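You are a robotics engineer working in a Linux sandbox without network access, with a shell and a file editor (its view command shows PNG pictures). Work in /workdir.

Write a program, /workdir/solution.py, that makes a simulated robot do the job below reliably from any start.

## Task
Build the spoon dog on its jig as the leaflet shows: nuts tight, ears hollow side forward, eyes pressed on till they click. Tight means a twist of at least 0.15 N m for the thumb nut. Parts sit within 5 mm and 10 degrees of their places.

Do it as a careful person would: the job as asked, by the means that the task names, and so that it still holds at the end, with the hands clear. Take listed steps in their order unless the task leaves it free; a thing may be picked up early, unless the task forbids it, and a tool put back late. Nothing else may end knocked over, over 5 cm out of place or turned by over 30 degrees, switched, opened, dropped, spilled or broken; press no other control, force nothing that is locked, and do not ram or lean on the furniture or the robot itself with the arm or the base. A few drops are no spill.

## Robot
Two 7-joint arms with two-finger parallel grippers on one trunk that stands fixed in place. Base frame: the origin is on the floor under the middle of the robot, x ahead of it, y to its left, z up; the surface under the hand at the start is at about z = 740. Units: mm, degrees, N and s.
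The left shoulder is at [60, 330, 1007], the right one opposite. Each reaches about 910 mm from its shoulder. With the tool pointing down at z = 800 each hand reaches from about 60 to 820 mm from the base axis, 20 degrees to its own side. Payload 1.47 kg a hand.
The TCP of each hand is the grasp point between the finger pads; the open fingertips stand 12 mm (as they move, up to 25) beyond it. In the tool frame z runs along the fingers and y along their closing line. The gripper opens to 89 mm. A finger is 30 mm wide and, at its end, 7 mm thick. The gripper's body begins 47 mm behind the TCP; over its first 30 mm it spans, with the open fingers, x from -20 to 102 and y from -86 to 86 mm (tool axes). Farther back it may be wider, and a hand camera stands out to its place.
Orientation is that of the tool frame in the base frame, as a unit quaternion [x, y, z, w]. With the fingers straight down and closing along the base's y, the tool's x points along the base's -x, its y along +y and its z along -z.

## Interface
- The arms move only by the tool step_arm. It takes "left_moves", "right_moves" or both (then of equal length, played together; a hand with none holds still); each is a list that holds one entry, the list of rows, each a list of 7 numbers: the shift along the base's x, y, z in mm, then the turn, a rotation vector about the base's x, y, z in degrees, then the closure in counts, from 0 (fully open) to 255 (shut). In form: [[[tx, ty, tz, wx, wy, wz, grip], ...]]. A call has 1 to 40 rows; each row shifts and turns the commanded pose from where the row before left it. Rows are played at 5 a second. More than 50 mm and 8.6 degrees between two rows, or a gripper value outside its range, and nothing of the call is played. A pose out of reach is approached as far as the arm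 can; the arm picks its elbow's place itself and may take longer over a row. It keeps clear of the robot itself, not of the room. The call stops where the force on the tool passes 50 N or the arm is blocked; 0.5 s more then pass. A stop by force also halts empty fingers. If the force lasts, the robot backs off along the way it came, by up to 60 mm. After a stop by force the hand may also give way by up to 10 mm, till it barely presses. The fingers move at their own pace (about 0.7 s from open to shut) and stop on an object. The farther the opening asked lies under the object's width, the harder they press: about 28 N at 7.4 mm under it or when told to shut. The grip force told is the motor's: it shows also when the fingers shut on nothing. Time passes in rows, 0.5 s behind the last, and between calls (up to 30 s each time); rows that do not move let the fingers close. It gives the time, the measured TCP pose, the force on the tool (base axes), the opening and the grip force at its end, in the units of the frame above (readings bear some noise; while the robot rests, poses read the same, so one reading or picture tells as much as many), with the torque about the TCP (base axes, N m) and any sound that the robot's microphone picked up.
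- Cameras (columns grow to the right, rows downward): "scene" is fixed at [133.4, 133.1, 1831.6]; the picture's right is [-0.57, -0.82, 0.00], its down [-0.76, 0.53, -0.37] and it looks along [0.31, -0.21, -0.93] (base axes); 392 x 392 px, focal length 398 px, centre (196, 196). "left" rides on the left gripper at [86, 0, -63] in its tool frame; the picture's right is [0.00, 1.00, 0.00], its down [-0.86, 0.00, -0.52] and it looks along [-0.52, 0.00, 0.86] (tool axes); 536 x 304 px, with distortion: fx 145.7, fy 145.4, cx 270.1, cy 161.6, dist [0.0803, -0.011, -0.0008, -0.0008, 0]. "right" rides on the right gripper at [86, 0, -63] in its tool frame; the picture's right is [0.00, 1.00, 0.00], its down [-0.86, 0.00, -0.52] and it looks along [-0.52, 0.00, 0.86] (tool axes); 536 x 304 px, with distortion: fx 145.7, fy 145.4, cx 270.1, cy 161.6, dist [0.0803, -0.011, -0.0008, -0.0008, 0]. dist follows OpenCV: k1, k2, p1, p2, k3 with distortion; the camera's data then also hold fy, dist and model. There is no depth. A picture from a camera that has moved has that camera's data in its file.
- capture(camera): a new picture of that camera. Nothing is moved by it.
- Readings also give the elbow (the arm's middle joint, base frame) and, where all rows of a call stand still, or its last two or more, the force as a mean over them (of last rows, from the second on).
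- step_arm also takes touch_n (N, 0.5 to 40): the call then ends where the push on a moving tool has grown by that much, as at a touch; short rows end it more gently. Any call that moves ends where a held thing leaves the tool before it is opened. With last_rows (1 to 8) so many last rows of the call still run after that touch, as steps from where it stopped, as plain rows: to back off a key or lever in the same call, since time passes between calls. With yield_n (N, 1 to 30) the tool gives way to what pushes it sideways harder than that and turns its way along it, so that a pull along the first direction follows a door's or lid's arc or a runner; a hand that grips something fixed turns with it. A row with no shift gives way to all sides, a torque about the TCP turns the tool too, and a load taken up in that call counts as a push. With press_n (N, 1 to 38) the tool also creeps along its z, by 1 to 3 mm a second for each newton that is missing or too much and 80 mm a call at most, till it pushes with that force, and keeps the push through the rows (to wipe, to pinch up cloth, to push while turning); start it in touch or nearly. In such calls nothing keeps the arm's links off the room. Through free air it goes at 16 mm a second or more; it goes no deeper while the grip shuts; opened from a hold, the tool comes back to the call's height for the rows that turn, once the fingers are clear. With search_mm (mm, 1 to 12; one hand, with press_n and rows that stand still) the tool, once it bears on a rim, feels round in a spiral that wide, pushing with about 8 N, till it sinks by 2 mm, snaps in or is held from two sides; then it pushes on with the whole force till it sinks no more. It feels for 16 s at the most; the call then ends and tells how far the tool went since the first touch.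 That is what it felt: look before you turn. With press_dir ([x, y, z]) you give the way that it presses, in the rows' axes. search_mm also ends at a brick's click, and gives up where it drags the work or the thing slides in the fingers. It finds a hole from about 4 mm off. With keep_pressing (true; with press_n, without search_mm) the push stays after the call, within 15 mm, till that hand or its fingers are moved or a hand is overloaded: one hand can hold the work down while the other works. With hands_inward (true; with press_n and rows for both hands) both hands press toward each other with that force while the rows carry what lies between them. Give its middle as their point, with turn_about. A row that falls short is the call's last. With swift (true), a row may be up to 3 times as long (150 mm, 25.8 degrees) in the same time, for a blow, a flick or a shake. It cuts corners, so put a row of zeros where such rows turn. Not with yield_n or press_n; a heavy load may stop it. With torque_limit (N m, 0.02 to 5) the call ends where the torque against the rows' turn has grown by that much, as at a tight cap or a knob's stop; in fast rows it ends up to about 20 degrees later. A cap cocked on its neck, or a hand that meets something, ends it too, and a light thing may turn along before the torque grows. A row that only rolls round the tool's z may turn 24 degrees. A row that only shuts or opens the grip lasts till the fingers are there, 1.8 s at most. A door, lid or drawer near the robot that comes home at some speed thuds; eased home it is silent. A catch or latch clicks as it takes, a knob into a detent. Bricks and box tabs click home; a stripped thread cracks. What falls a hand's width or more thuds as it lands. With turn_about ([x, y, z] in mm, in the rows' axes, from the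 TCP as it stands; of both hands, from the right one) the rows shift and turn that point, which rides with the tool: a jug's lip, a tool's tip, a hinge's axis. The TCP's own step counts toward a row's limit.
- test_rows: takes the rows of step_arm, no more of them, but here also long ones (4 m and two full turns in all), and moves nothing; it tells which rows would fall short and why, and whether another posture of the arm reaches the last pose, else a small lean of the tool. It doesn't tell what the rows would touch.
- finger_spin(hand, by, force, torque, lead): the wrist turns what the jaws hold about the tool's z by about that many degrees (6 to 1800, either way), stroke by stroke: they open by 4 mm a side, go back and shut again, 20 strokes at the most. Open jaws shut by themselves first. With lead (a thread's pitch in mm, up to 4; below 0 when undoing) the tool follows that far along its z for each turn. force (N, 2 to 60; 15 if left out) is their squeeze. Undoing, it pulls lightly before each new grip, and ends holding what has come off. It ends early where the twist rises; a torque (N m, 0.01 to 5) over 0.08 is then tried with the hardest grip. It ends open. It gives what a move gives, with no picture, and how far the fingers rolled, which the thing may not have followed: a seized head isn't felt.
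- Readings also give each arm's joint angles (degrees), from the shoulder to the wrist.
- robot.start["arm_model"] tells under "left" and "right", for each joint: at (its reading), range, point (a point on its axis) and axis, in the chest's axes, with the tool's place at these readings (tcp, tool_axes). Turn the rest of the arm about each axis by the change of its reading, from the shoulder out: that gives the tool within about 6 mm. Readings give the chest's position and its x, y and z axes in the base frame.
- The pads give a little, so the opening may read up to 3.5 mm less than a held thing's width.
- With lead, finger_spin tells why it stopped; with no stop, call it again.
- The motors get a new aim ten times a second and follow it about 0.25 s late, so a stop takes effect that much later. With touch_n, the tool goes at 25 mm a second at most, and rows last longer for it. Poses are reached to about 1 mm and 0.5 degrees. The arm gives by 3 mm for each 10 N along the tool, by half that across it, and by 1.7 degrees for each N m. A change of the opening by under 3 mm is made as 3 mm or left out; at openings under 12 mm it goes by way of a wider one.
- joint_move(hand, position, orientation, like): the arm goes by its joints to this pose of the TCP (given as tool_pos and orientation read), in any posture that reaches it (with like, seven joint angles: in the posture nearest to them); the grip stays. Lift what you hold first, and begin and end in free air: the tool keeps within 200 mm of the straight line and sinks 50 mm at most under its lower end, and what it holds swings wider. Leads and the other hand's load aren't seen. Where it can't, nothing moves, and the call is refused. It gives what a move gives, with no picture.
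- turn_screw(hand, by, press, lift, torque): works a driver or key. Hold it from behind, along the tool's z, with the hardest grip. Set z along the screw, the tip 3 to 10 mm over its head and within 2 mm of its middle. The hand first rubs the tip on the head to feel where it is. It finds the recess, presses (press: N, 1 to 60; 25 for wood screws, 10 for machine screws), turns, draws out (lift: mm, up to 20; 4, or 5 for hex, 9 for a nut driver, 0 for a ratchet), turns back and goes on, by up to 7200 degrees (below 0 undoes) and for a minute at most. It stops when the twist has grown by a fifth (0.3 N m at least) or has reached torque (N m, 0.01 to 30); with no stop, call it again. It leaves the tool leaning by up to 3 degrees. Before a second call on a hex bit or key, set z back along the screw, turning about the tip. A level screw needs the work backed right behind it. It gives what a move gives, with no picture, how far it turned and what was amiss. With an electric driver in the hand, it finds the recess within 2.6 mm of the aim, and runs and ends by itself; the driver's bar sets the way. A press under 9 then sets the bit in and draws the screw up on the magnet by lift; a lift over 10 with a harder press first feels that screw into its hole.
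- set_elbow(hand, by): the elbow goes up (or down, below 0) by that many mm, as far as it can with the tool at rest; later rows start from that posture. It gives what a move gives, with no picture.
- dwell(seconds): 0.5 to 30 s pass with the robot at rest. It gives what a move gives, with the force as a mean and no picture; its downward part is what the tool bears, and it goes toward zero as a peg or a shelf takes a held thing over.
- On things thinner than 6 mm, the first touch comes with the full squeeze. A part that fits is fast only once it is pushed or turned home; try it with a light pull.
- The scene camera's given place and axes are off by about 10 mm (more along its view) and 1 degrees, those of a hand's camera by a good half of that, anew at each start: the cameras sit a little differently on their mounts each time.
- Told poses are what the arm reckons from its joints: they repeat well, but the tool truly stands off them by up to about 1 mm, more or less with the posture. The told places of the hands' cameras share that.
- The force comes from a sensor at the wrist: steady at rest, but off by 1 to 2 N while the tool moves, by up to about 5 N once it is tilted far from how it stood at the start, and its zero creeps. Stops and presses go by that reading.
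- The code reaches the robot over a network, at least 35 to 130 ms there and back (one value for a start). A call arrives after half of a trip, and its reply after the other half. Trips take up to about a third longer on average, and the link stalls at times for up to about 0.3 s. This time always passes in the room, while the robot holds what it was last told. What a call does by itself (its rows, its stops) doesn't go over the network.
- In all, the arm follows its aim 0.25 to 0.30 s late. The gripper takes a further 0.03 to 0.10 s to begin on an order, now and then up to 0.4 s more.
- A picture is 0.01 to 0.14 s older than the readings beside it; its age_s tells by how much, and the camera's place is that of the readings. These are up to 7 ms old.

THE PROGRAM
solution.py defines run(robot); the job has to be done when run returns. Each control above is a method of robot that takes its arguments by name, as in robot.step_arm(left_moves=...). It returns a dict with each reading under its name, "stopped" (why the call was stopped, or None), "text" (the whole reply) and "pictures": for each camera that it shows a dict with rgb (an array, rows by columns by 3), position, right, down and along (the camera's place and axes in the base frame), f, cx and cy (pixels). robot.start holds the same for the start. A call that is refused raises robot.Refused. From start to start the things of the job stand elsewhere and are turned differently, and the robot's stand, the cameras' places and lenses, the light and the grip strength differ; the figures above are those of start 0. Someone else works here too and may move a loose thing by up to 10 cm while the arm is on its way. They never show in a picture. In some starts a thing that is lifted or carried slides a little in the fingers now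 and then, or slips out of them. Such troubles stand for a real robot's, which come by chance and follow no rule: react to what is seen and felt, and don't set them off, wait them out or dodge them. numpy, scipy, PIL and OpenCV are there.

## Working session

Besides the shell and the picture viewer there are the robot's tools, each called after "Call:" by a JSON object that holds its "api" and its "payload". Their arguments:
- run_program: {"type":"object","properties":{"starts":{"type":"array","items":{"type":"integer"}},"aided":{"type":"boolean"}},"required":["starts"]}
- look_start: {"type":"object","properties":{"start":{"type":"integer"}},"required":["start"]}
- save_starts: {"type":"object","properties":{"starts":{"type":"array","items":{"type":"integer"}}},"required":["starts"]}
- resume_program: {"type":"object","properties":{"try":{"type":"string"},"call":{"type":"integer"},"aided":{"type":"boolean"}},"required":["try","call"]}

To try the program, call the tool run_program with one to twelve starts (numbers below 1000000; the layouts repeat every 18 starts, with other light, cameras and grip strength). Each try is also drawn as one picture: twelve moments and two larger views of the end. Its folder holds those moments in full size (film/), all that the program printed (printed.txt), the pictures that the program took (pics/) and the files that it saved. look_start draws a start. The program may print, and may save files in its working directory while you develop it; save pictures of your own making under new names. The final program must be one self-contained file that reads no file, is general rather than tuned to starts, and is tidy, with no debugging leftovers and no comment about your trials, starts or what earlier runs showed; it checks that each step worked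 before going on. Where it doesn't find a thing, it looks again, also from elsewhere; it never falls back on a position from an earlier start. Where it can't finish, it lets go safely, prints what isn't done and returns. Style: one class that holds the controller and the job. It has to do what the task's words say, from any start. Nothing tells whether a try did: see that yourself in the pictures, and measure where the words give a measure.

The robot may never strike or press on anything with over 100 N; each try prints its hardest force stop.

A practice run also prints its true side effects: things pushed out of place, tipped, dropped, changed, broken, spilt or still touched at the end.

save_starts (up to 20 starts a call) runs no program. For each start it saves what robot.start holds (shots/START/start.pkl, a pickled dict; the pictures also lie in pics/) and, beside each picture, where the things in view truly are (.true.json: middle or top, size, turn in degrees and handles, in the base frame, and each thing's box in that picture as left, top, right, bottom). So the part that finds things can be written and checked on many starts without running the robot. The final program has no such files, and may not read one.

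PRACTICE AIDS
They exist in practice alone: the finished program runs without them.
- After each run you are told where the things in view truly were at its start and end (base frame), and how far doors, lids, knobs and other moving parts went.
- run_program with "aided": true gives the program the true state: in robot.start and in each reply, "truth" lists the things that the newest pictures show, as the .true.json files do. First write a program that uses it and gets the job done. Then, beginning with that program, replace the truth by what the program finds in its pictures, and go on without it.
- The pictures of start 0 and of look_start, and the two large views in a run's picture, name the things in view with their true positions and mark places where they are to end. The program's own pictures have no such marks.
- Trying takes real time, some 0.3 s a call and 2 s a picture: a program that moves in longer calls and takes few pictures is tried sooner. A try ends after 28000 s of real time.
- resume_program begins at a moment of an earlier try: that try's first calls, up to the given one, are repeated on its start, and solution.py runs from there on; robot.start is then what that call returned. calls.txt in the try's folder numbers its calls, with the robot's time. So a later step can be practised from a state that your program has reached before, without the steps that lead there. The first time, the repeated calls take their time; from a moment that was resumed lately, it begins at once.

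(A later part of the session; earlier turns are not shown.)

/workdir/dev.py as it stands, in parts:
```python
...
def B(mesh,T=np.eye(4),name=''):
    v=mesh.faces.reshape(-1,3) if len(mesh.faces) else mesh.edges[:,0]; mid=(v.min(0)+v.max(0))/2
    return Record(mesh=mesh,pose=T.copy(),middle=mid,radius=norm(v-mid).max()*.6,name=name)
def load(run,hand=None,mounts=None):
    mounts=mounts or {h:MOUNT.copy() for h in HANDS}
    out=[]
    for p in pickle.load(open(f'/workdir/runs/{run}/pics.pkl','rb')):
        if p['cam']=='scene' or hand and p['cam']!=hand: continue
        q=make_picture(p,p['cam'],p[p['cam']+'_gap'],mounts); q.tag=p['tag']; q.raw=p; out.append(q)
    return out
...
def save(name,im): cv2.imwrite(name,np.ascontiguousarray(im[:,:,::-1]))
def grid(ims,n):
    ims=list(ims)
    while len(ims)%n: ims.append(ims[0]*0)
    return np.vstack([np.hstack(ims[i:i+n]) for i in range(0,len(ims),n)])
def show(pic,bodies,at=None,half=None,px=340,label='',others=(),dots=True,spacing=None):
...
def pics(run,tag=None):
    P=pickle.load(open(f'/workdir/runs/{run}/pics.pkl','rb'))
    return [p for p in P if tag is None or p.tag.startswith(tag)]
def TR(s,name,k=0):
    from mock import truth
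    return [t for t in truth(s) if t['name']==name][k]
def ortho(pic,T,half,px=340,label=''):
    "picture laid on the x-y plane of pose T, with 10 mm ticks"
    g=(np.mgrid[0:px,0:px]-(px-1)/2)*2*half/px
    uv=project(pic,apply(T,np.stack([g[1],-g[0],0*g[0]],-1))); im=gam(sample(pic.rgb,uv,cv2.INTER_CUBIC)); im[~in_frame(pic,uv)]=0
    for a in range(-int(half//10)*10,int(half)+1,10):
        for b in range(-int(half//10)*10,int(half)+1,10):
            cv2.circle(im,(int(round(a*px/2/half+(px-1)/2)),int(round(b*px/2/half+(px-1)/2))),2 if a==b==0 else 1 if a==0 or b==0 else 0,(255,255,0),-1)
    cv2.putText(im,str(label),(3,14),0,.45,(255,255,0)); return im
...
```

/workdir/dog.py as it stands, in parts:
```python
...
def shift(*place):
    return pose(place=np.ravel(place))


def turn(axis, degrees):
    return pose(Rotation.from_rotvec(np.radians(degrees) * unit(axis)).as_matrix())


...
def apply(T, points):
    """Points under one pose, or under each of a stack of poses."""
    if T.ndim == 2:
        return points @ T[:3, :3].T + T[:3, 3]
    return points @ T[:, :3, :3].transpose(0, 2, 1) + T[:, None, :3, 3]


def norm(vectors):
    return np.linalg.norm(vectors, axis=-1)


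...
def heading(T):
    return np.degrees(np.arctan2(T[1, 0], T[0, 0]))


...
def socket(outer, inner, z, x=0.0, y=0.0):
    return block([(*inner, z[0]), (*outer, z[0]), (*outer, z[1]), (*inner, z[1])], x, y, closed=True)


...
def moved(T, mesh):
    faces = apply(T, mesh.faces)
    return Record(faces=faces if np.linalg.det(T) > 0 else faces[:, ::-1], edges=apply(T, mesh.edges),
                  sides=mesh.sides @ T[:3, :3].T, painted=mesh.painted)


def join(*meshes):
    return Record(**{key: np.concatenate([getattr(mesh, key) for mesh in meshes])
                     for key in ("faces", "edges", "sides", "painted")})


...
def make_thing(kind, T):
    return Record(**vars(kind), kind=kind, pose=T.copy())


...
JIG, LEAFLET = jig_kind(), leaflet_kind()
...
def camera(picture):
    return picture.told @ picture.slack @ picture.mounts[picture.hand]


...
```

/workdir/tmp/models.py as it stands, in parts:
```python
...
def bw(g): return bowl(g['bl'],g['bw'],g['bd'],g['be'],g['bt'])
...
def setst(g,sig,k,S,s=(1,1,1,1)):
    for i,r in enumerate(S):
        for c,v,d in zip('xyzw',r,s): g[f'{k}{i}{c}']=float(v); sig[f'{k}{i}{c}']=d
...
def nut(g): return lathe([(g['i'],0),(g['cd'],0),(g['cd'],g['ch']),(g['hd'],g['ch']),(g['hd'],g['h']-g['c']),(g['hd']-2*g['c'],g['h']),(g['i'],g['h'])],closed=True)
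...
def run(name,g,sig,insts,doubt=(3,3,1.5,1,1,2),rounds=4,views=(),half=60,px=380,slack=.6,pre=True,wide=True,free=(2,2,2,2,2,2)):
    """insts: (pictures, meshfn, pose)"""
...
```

View /workdir/tmp/a.png

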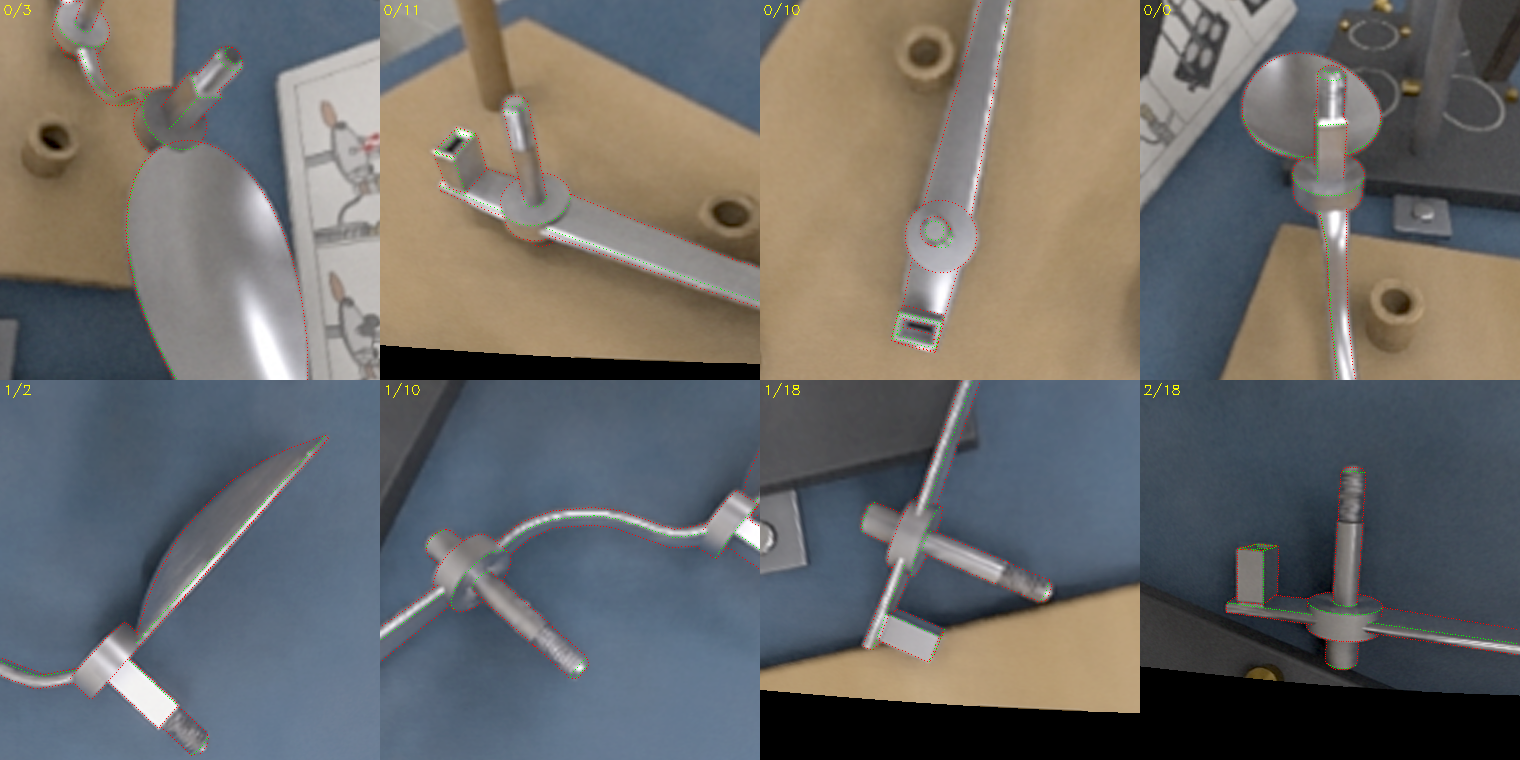

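```bash
cd /workdir && cat > tmp/f_head.py <<'E'
from models import *
g=dict(bl=70,bw=41,bd=11.3,be=.17,bt=1,bx=-46,bz=-5,ro=12,ri=6.6,rc=.8,rh=8,t0=-17.8,tw=5.5,tz0=1,tz1=3.3,nd0=5,nd=9,nd1=3,nz0=-4,nz1=-2,nz2=1.5,nz3=5,nx=-76.3,ed=7,ez0=2,ez1=7.5,pd=3.5,pz=11.6,ex=-47.8,ey=8.5,ka=6.5,kb=10,kc=3.2,kd=6.5,ke=.6,k0=-3,k1=16,kx=-27.5,ky=16.5)
sig=dict(be=.02,bt=.1,ke=.2,rc=.2,ez0=0,nz0=0,nd0=0)
I=[]
for s in (13,8):
    t=TR(s,'spoon skull'); I.append((pics(f'011_start{s}','spoon skull'),skull,shift(*t['centre'][:2],773)@turn(Z,t['yaw'])@shift(37.7,0,0)))
ims=run('skull',g,sig,I,(2,2,1.5,.1,.1,1),wide=False,rounds=7,free=(2,2,2,.05,.05,1),views=[(0,0),(0,1),(0,3),(0,5),(0,8)],half=48)
g=dict(bl=35,bw=22,bd=5,be=.17,bt=1,bx=-97,bz=3,ro=12,ri=6.6,rc=.8,rh=6,st=1.8); sig=dict(be=.03,bt=.1,rc=.2,st=0)
setst(g,sig,'s',[(-81,0,1.5,5),(-45,0,1.5,5.5),(-6,0,1.5,6)],(0,0,1,1))
I=[]
for s in (13,8):
    t=TR(s,'spoon tongue'); I.append((pics(f'011_start{s}','spoon tongue'),tongue,shift(*t['centre'][:2],767)@turn(Z,t['yaw'])@shift(54.3,0,0)))
ims+=run('tongue',g,sig,I,(2,2,1.5,.1,.1,1),wide=False,rounds=7,free=(2,2,2,.05,.05,1),views=[(0,3,(-40,0,0)),(0,11,(45,0,0)),(1,0,(0,0,0))],half=35)
save('tmp/a.png',grid(ims,4))
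E
python3 tmp/f_head.py
cat > tmp/v8.py <<'E'
import sys; sys.path.insert(0,'/workdir')
from dev import *
P=pics('011_start11','spoon tail'); t=TR(11,'spoon tail'); F=shift(*t['centre'][:2],750)@turn(Z,t['yaw'])
ims=[ortho(P[3],F@shift(0,0,45)@turn(X,90),50,500),ortho(P[7],F@shift(0,0,45)@turn(X,90),50,500)]
P=pics('011_start11','spoon ear'); t=TR(11,'spoon ear'); F=shift(*t['centre'][:2],750)@turn(Z,t['yaw'])
ims+=[ortho(P[5],F@shift(0,0,30)@turn(Z,90)@turn(X,90),50,500)]
save('tmp/b.png',grid(ims,3))
E
python3 tmp/v8.py
```

```text
pre 0.37 pre 0.44 score 0.678 rms 0.430 n 18250
bl=71.37 bw=42.70 bd=11.34 be=0.17 bt=0.18 bx=-43.45 bz=-4.21 ro=12.63 ri=6.93 rc=0.68 rh=8.22 t0=-17.46 tw=6.70 tz0=3.90 tz1=4.40 nd=9.58 nd1=3.90 nz1=-0.66 nz2=2.93 nz3=5.45 nx=-76.10 ed=7.89 ez1=7.71 pd=3.88 pz=12.13 ex=-47.46 ey=8.41 ka=6.17 kb=10.09 kc=3.86 kd=8.03 ke=1.04 k0=-3.35 k1=16.15 kx=-25.77 ky=15.29
size [87.12 43.19 20.36] at [314.93 268.75 778.87] origin [314.94 231.52 772.82] hd -90.0 tilt 0.1
size [87.12 43.19 20.36] at [422.47 422.44 779.05] origin [424.91 385.28 773.02] hd -86.2 tilt 0.1
pre 0.57 pre 0.65 score 0.696 rms 0.428 n 9941
bl=35.58 bw=21.82 bd=4.32 be=0.17 bt=0.99 bx=-96.57 bz=2.87 ro=12.68 ri=6.80 rc=0.75 rh=6.67 s0z=1.77 s0w=4.78 s1z=1.54 s1w=4.74 s2z=1.13 s2w=5.38
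size [120.62  22.08   7.82] at [409.75 281.21 768.33] origin [409.8  227.21 766.04] hd -89.9 tilt 0.5
size [120.62  22.08   7.82] at [516.4  441.2  768.07] origin [519.93 387.32 765.77] hd -86.2 tilt 0.5
```

View /workdir/tmp/a.png

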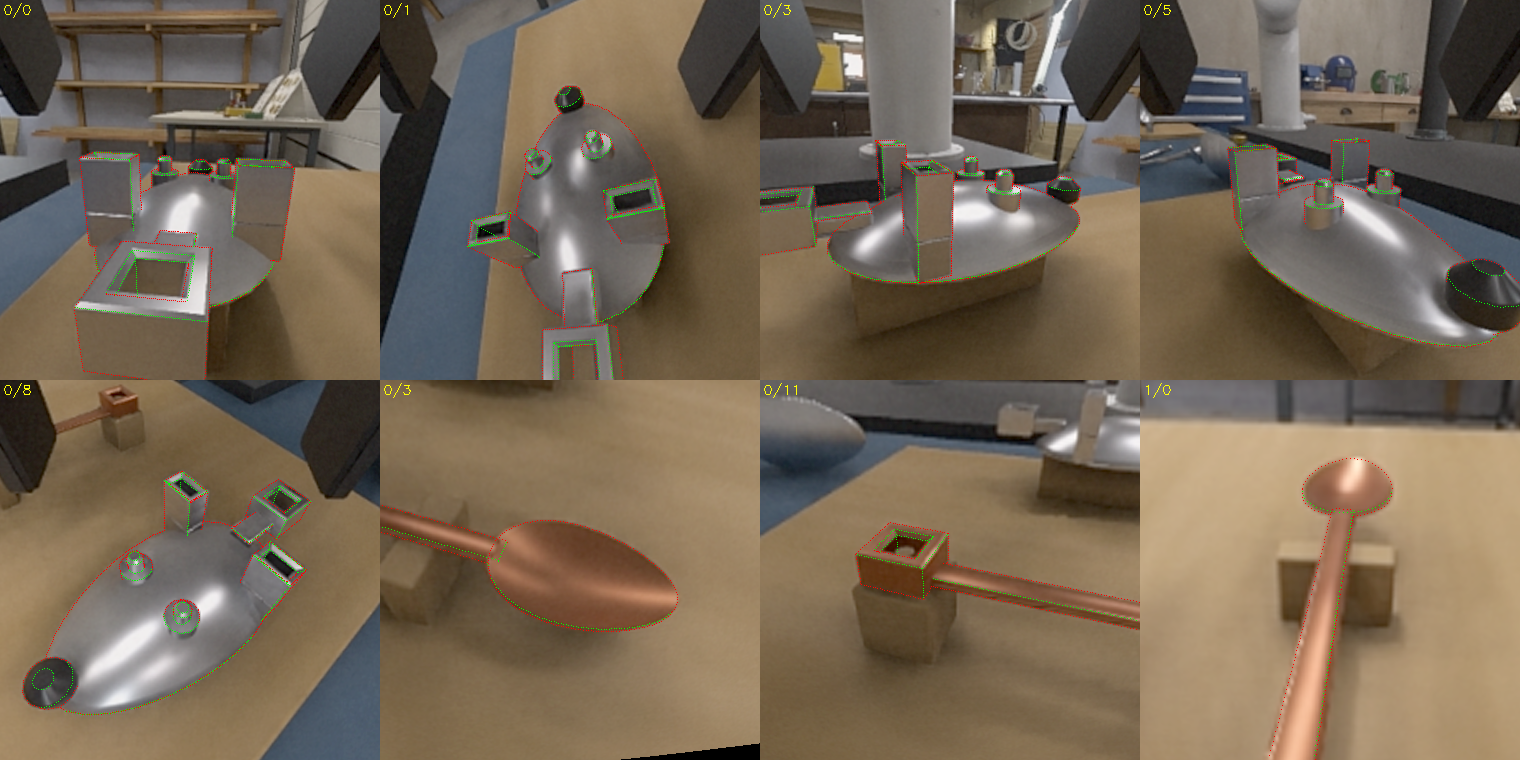

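View /workdir/tmp/b.png

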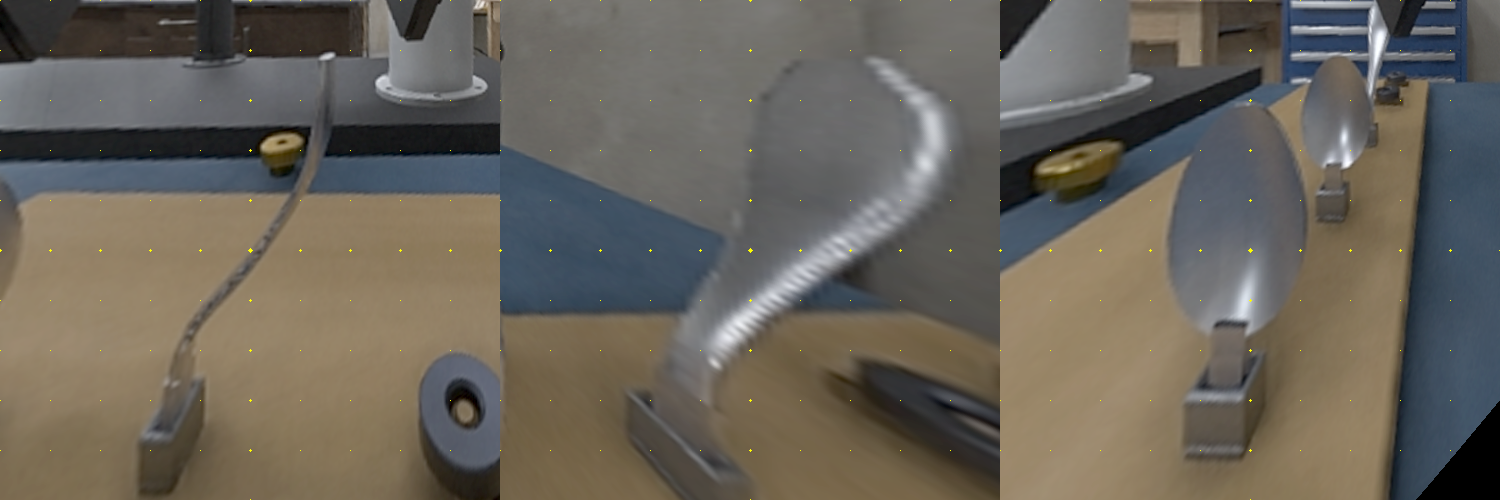

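```bash
cd /workdir && cat > tmp/f_small.py <<'E'
from models import *
import models
def rack(g,k): return socket((g['ka'],g['kb']),(g['kc'],g['kd']),(0,g['kh']))
g=dict(bl=43,bw=26,bd=6,be=.17,bt=.8,bx=-1,bz=35.5,tt=2.2,tw=6,tl=17); sig=dict(be=.03,bt=.1,tt=0,tl=1)
def ear2(g): return join(moved(shift(g['bx'],0,g['bz'])@turn(Y,90),bw(g)),box((-g['tt']/2,g['tt']/2),(-g['tw']/2,g['tw']/2),(9,g['tl'])))
I=[]
for s in (11,8):
    t=TR(s,'spoon ear'); I.append((pics(f'011_start{s}','spoon ear'),ear2,shift(t['centre'])@turn(Z,t['yaw'])@turn(Y,6)@shift(-2,0,-28.5)))
ims=run('ear',g,sig,I,(1.5,1.5,1,3,5,3),wide=False,rounds=7,free=(2,2,1,2,3,2),views=[(0,0),(0,3),(0,5),(0,7)],half=38)
g=dict(st=1.8); sig=dict(st=0)
setst(g,sig,'s',[(0,0,9,5.5),(0,0,17,5.5),(2,0,27,4.5),(8.1,0,37.6,6),(14.2,0,46.2,8),(19.3,0,55.8,11),(22.3,0,65.2,13),(23.4,0,74.3,13.5),(22.7,0,83.5,8)],(1.5,0,.5,1.5)); sig.update(s0x=0,s0z=0,s1x=.1,s8z=1.5)
I=[]
for s in (11,8):
    t=TR(s,'spoon tail'); I.append((pics(f'011_start{s}','spoon tail'),tail,shift(*t['centre'][:2],750)@turn(Z,t['yaw'])@shift(-16,0,2)@turn(Y,6)))
ims+=run('tail',g,sig,I,(1.5,1.5,.5,2,.1,3),wide=False,rounds=7,free=(2,2,.2,2,.1,2),views=[(0,0),(0,3),(0,5),(0,8)],half=50)
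g=dict(i=6,cd=13,ch=8,hd=22.5,h=18,c=.8); sig=dict(h=0,c=.3)
t=TR(11,'thumb nut',0); I=[(pics('011_start11','thumb nut|0'),nut,shift(*t['centre'][:2],740))]
t=TR(11,'thumb nut',1); P=pics('011_start11','thumb nut|1'); best=(0,)
for a in range(0,360,15):
    b=B(nut(g),shift(t['centre'])@turn(Z,a)@turn(Y,62)@shift(0,0,-9)); sc=fit(P[:5],b,np.array([1,1,1,5,5,5.]),rounds=2)
    if sc>best[0]: best=(sc,b.pose)
I.append((P,nut,best[1]))
ims+=run('nut',g,sig,I,(1,1,.5,1,1,1),wide=False,rounds=7,views=[(1,0),(0,1)],half=18)
g=dict(d0=11.5,z0=4.5,d=12,z1=7,h=13); t=TR(11,'bead eye')
ims+=run('eye',g,dict(h=0),[(pics('011_start11','bead eye'),eye,shift(*t['centre'][:2],740))],(1,1,.5,.1,.1,.1),wide=False,rounds=7,free=(2,2,1,.1,.1,.1),views=[(0,0)],half=12)
g=dict(ro=18,ri=6.8,rh=6,rc=.7); t=TR(11,'spacer ring',1)
ims+=run('spacer',g,dict(rc=.2),[(pics('011_start11','spacer ring'),spacer,shift(*t['centre'][:2],756))],(1,1,.5,.1,.1,.1),wide=False,rounds=7,free=(2,2,1,.1,.1,.1),views=[(0,0)],half=16)
save('tmp/a.png',grid(ims,4))
E
python3 tmp/f_small.py
```

```text
pre 0.6 pre 0.62 score 0.711 rms 0.386 n 3360
bl=41.72 bw=25.77 bd=6.98 be=0.17 bt=0.64 bx=-0.99 bz=38.27 tw=6.19 tl=19.23
size [ 6.52 26.07 50.03] at [ 351.49 -142.04  784.02] origin [ 351.14 -136.57  750.38] hd -87.7 tilt 5.6
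size [ 6.52 26.07 50.03] at [435.12 -26.08 784.18] origin [435.27 -20.59 750.55] hd -91.8 tilt 5.7
pre 0.57 pre 0.62 score 0.671 rms 0.450 n 4113
s0w=7.91 s1x=0.03 s1z=17.31 s1w=5.87 s2x=1.28 s2z=26.85 s2w=4.12 s3x=8.71 s3z=37.74 s3w=5.30 s4x=14.15 s4z=45.92 s4w=7.14 s5x=19.64 s5z=56.40 s5w=11.40 s6x=22.62 s6z=65.13 s6w=13.60 s7x=23.41 s7z=75.41 s7w=13.65 s8x=22.25 s8z=85.54 s8w=6.07
size [25.21 13.65 76.65] at [ 355.89 -253.06  796.96] origin [ 355.   -235.66  751.44] hd -87.6 tilt 7.1
size [25.21 13.65 76.65] at [ 431.57 -137.55  796.92] origin [ 432.24 -120.21  751.37] hd -91.6 tilt 7.0
pre 0.7 pre 0.59 score 0.778 rms 0.343 n 2793
i=7.05 cd=13.89 ch=8.91 hd=23.28 c=1.05
size [23.18 23.18 18.  ] at [281.57  32.78 749.32] origin [281.57  32.71 740.32] hd 3.6 tilt 0.4
size [23.18 23.18 18.  ] at [496.88 -60.67 751.43] origin [488.93 -60.37 747.22] hd 2.0 tilt 62.1
pre 0.82 score 0.906 rms 0.260 n 453
d0=11.38 z0=4.82 d=11.50 z1=7.08
size [11.45 11.45 12.91] at [268.59 -84.18 747.55] origin [268.59 -84.19 741.09] hd 0.0 tilt 0.0
pre 0.72 score 0.767 rms 0.407 n 1080
ro=18.39 ri=7.08 rh=5.79 rc=0.47
size [18.32 18.32  5.79] at [ 359.25 -341.84  759.85] origin [ 359.25 -341.84  756.95] hd 0.0 tilt 0.0
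```

View /workdir/tmp/a.png

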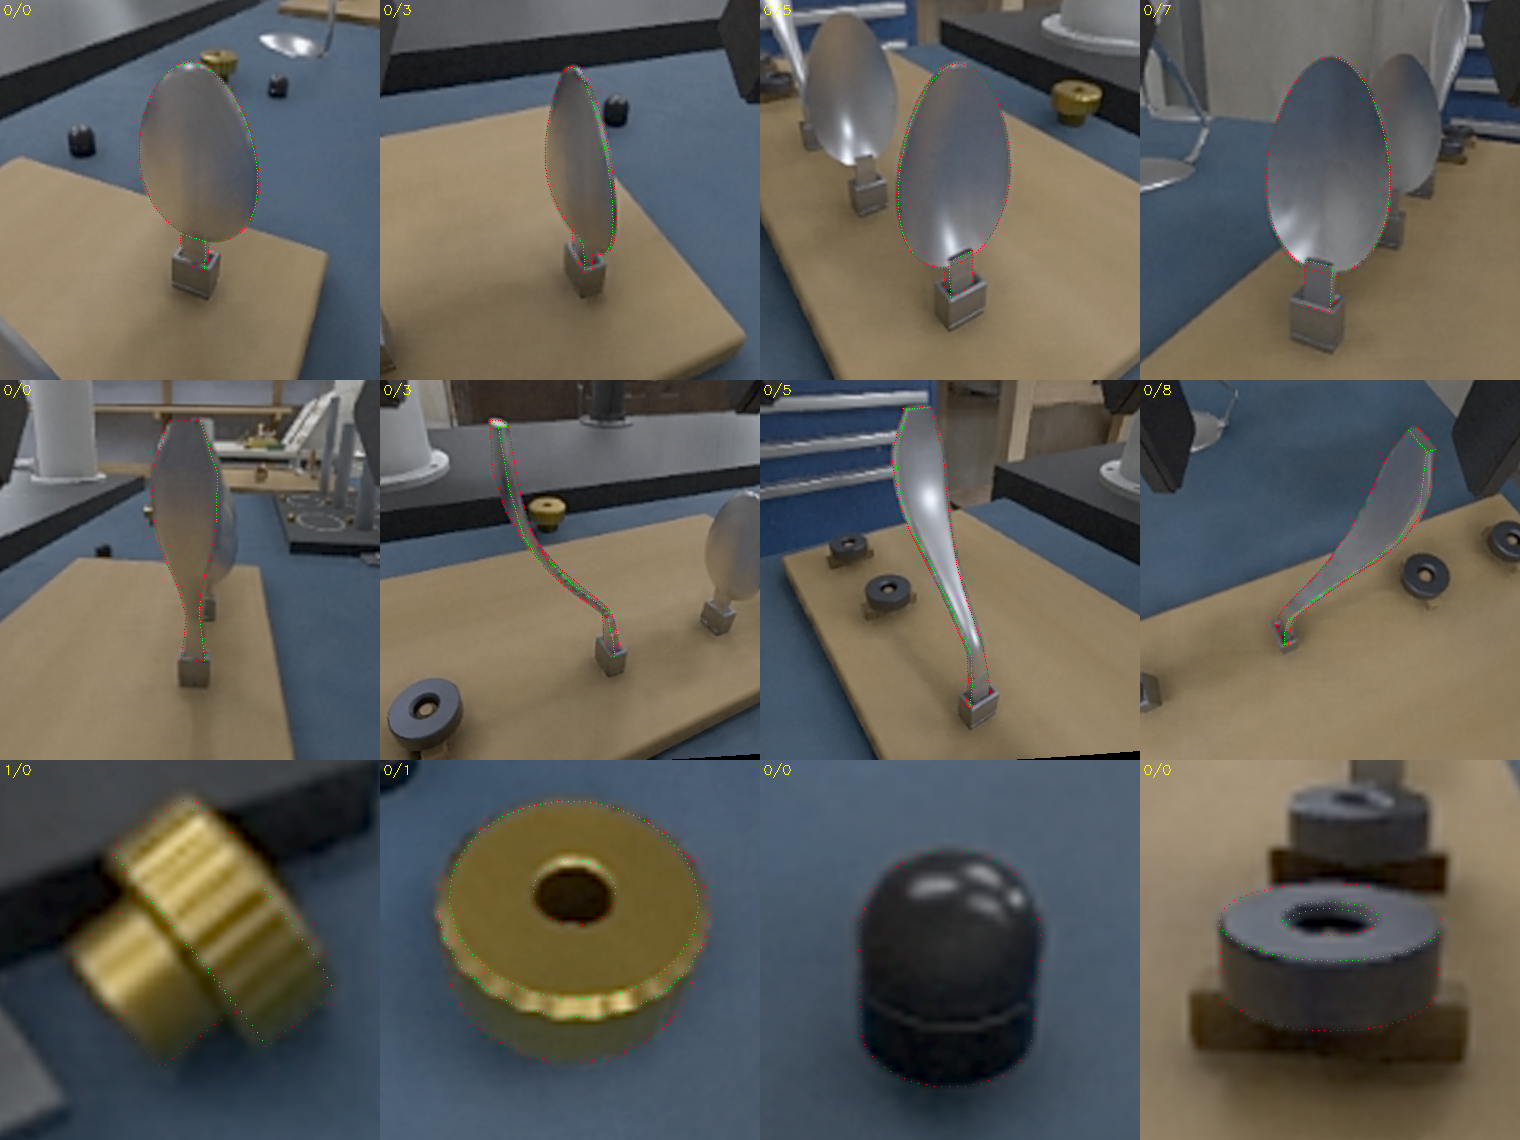

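```bash
cd /workdir && cat > tmp/v9.py <<'E'
import sys; sys.path.insert(0,'/workdir')
from dev import *
x,poses=pickle.load(open('tmp/m_tongue.pkl','rb'))
ims=[]
for n,s in enumerate((13,8)):
    P=pics(f'011_start{s}'); T=shift(poses[n][0,3],poses[n][1,3],750)@turn(Z,heading(poses[n]))
    Q=sorted([p for p in P[:14] if p.hand=='left'],key=lambda p:norm(camera(p)[:2,3]-apply(T,np.array([-70.,0,0]))[:2]))
    ims.append(ortho(Q[n*2],T@shift(-70,0,0),190,760))
save('tmp/a.png',grid(ims,2))
E
python3 tmp/v9.py
```

```text
(no output)
```

View /workdir/tmp/a.png

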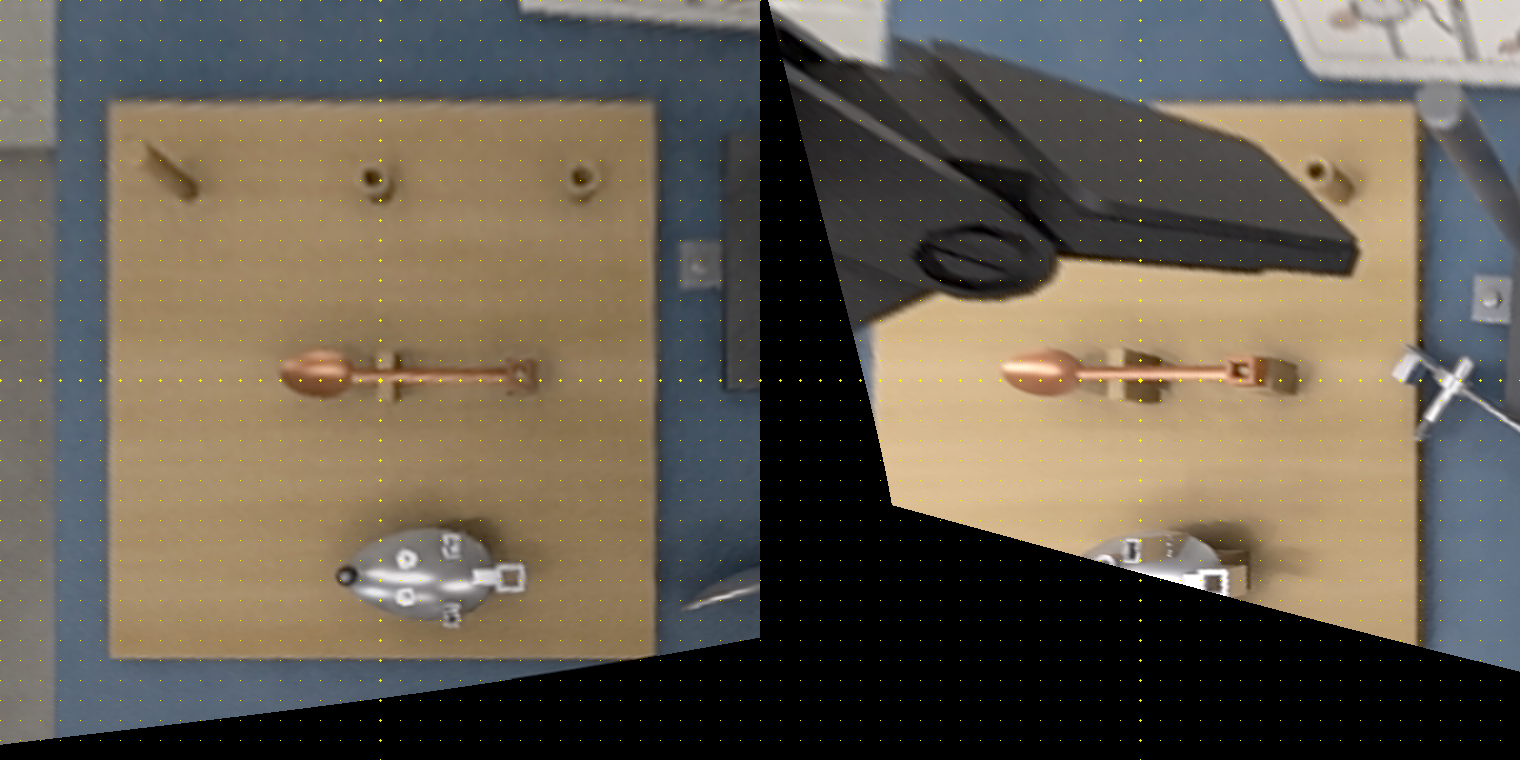

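```bash
cd /workdir && cat > tmp/v10.py <<'E'
import sys; sys.path.insert(0,'/workdir')
from dev import *
P=pics('011_start11'); J=dict(P[-1].world)['jig']; L=dict(P[-1].world)['leaflet']; print(L[:3,3],heading(L))
a=ortho(P[8],J@shift(15,0,0),170,900)[240:660]
Q=load('005_start11','right',P[0].mounts)
b=show(Q[23],[],apply(J,np.array([80.,0,10])),70,420); c=show(P[14],[make_thing(LEAFLET,L)],px=900)
im=np.zeros((930,1320,3),np.uint8); im[:420,:900]=a; im[:420,900:]=b; im[420:420+c.shape[0],:900]=c
im[420:840,900:]=show(Q[27],[],apply(J,np.array([-30.,0,10])),70,420)
save('tmp/a.png',im)
E
python3 tmp/v10.py
```

```text
[585.78 153.51 740.  ] -0.3279410964928104
```

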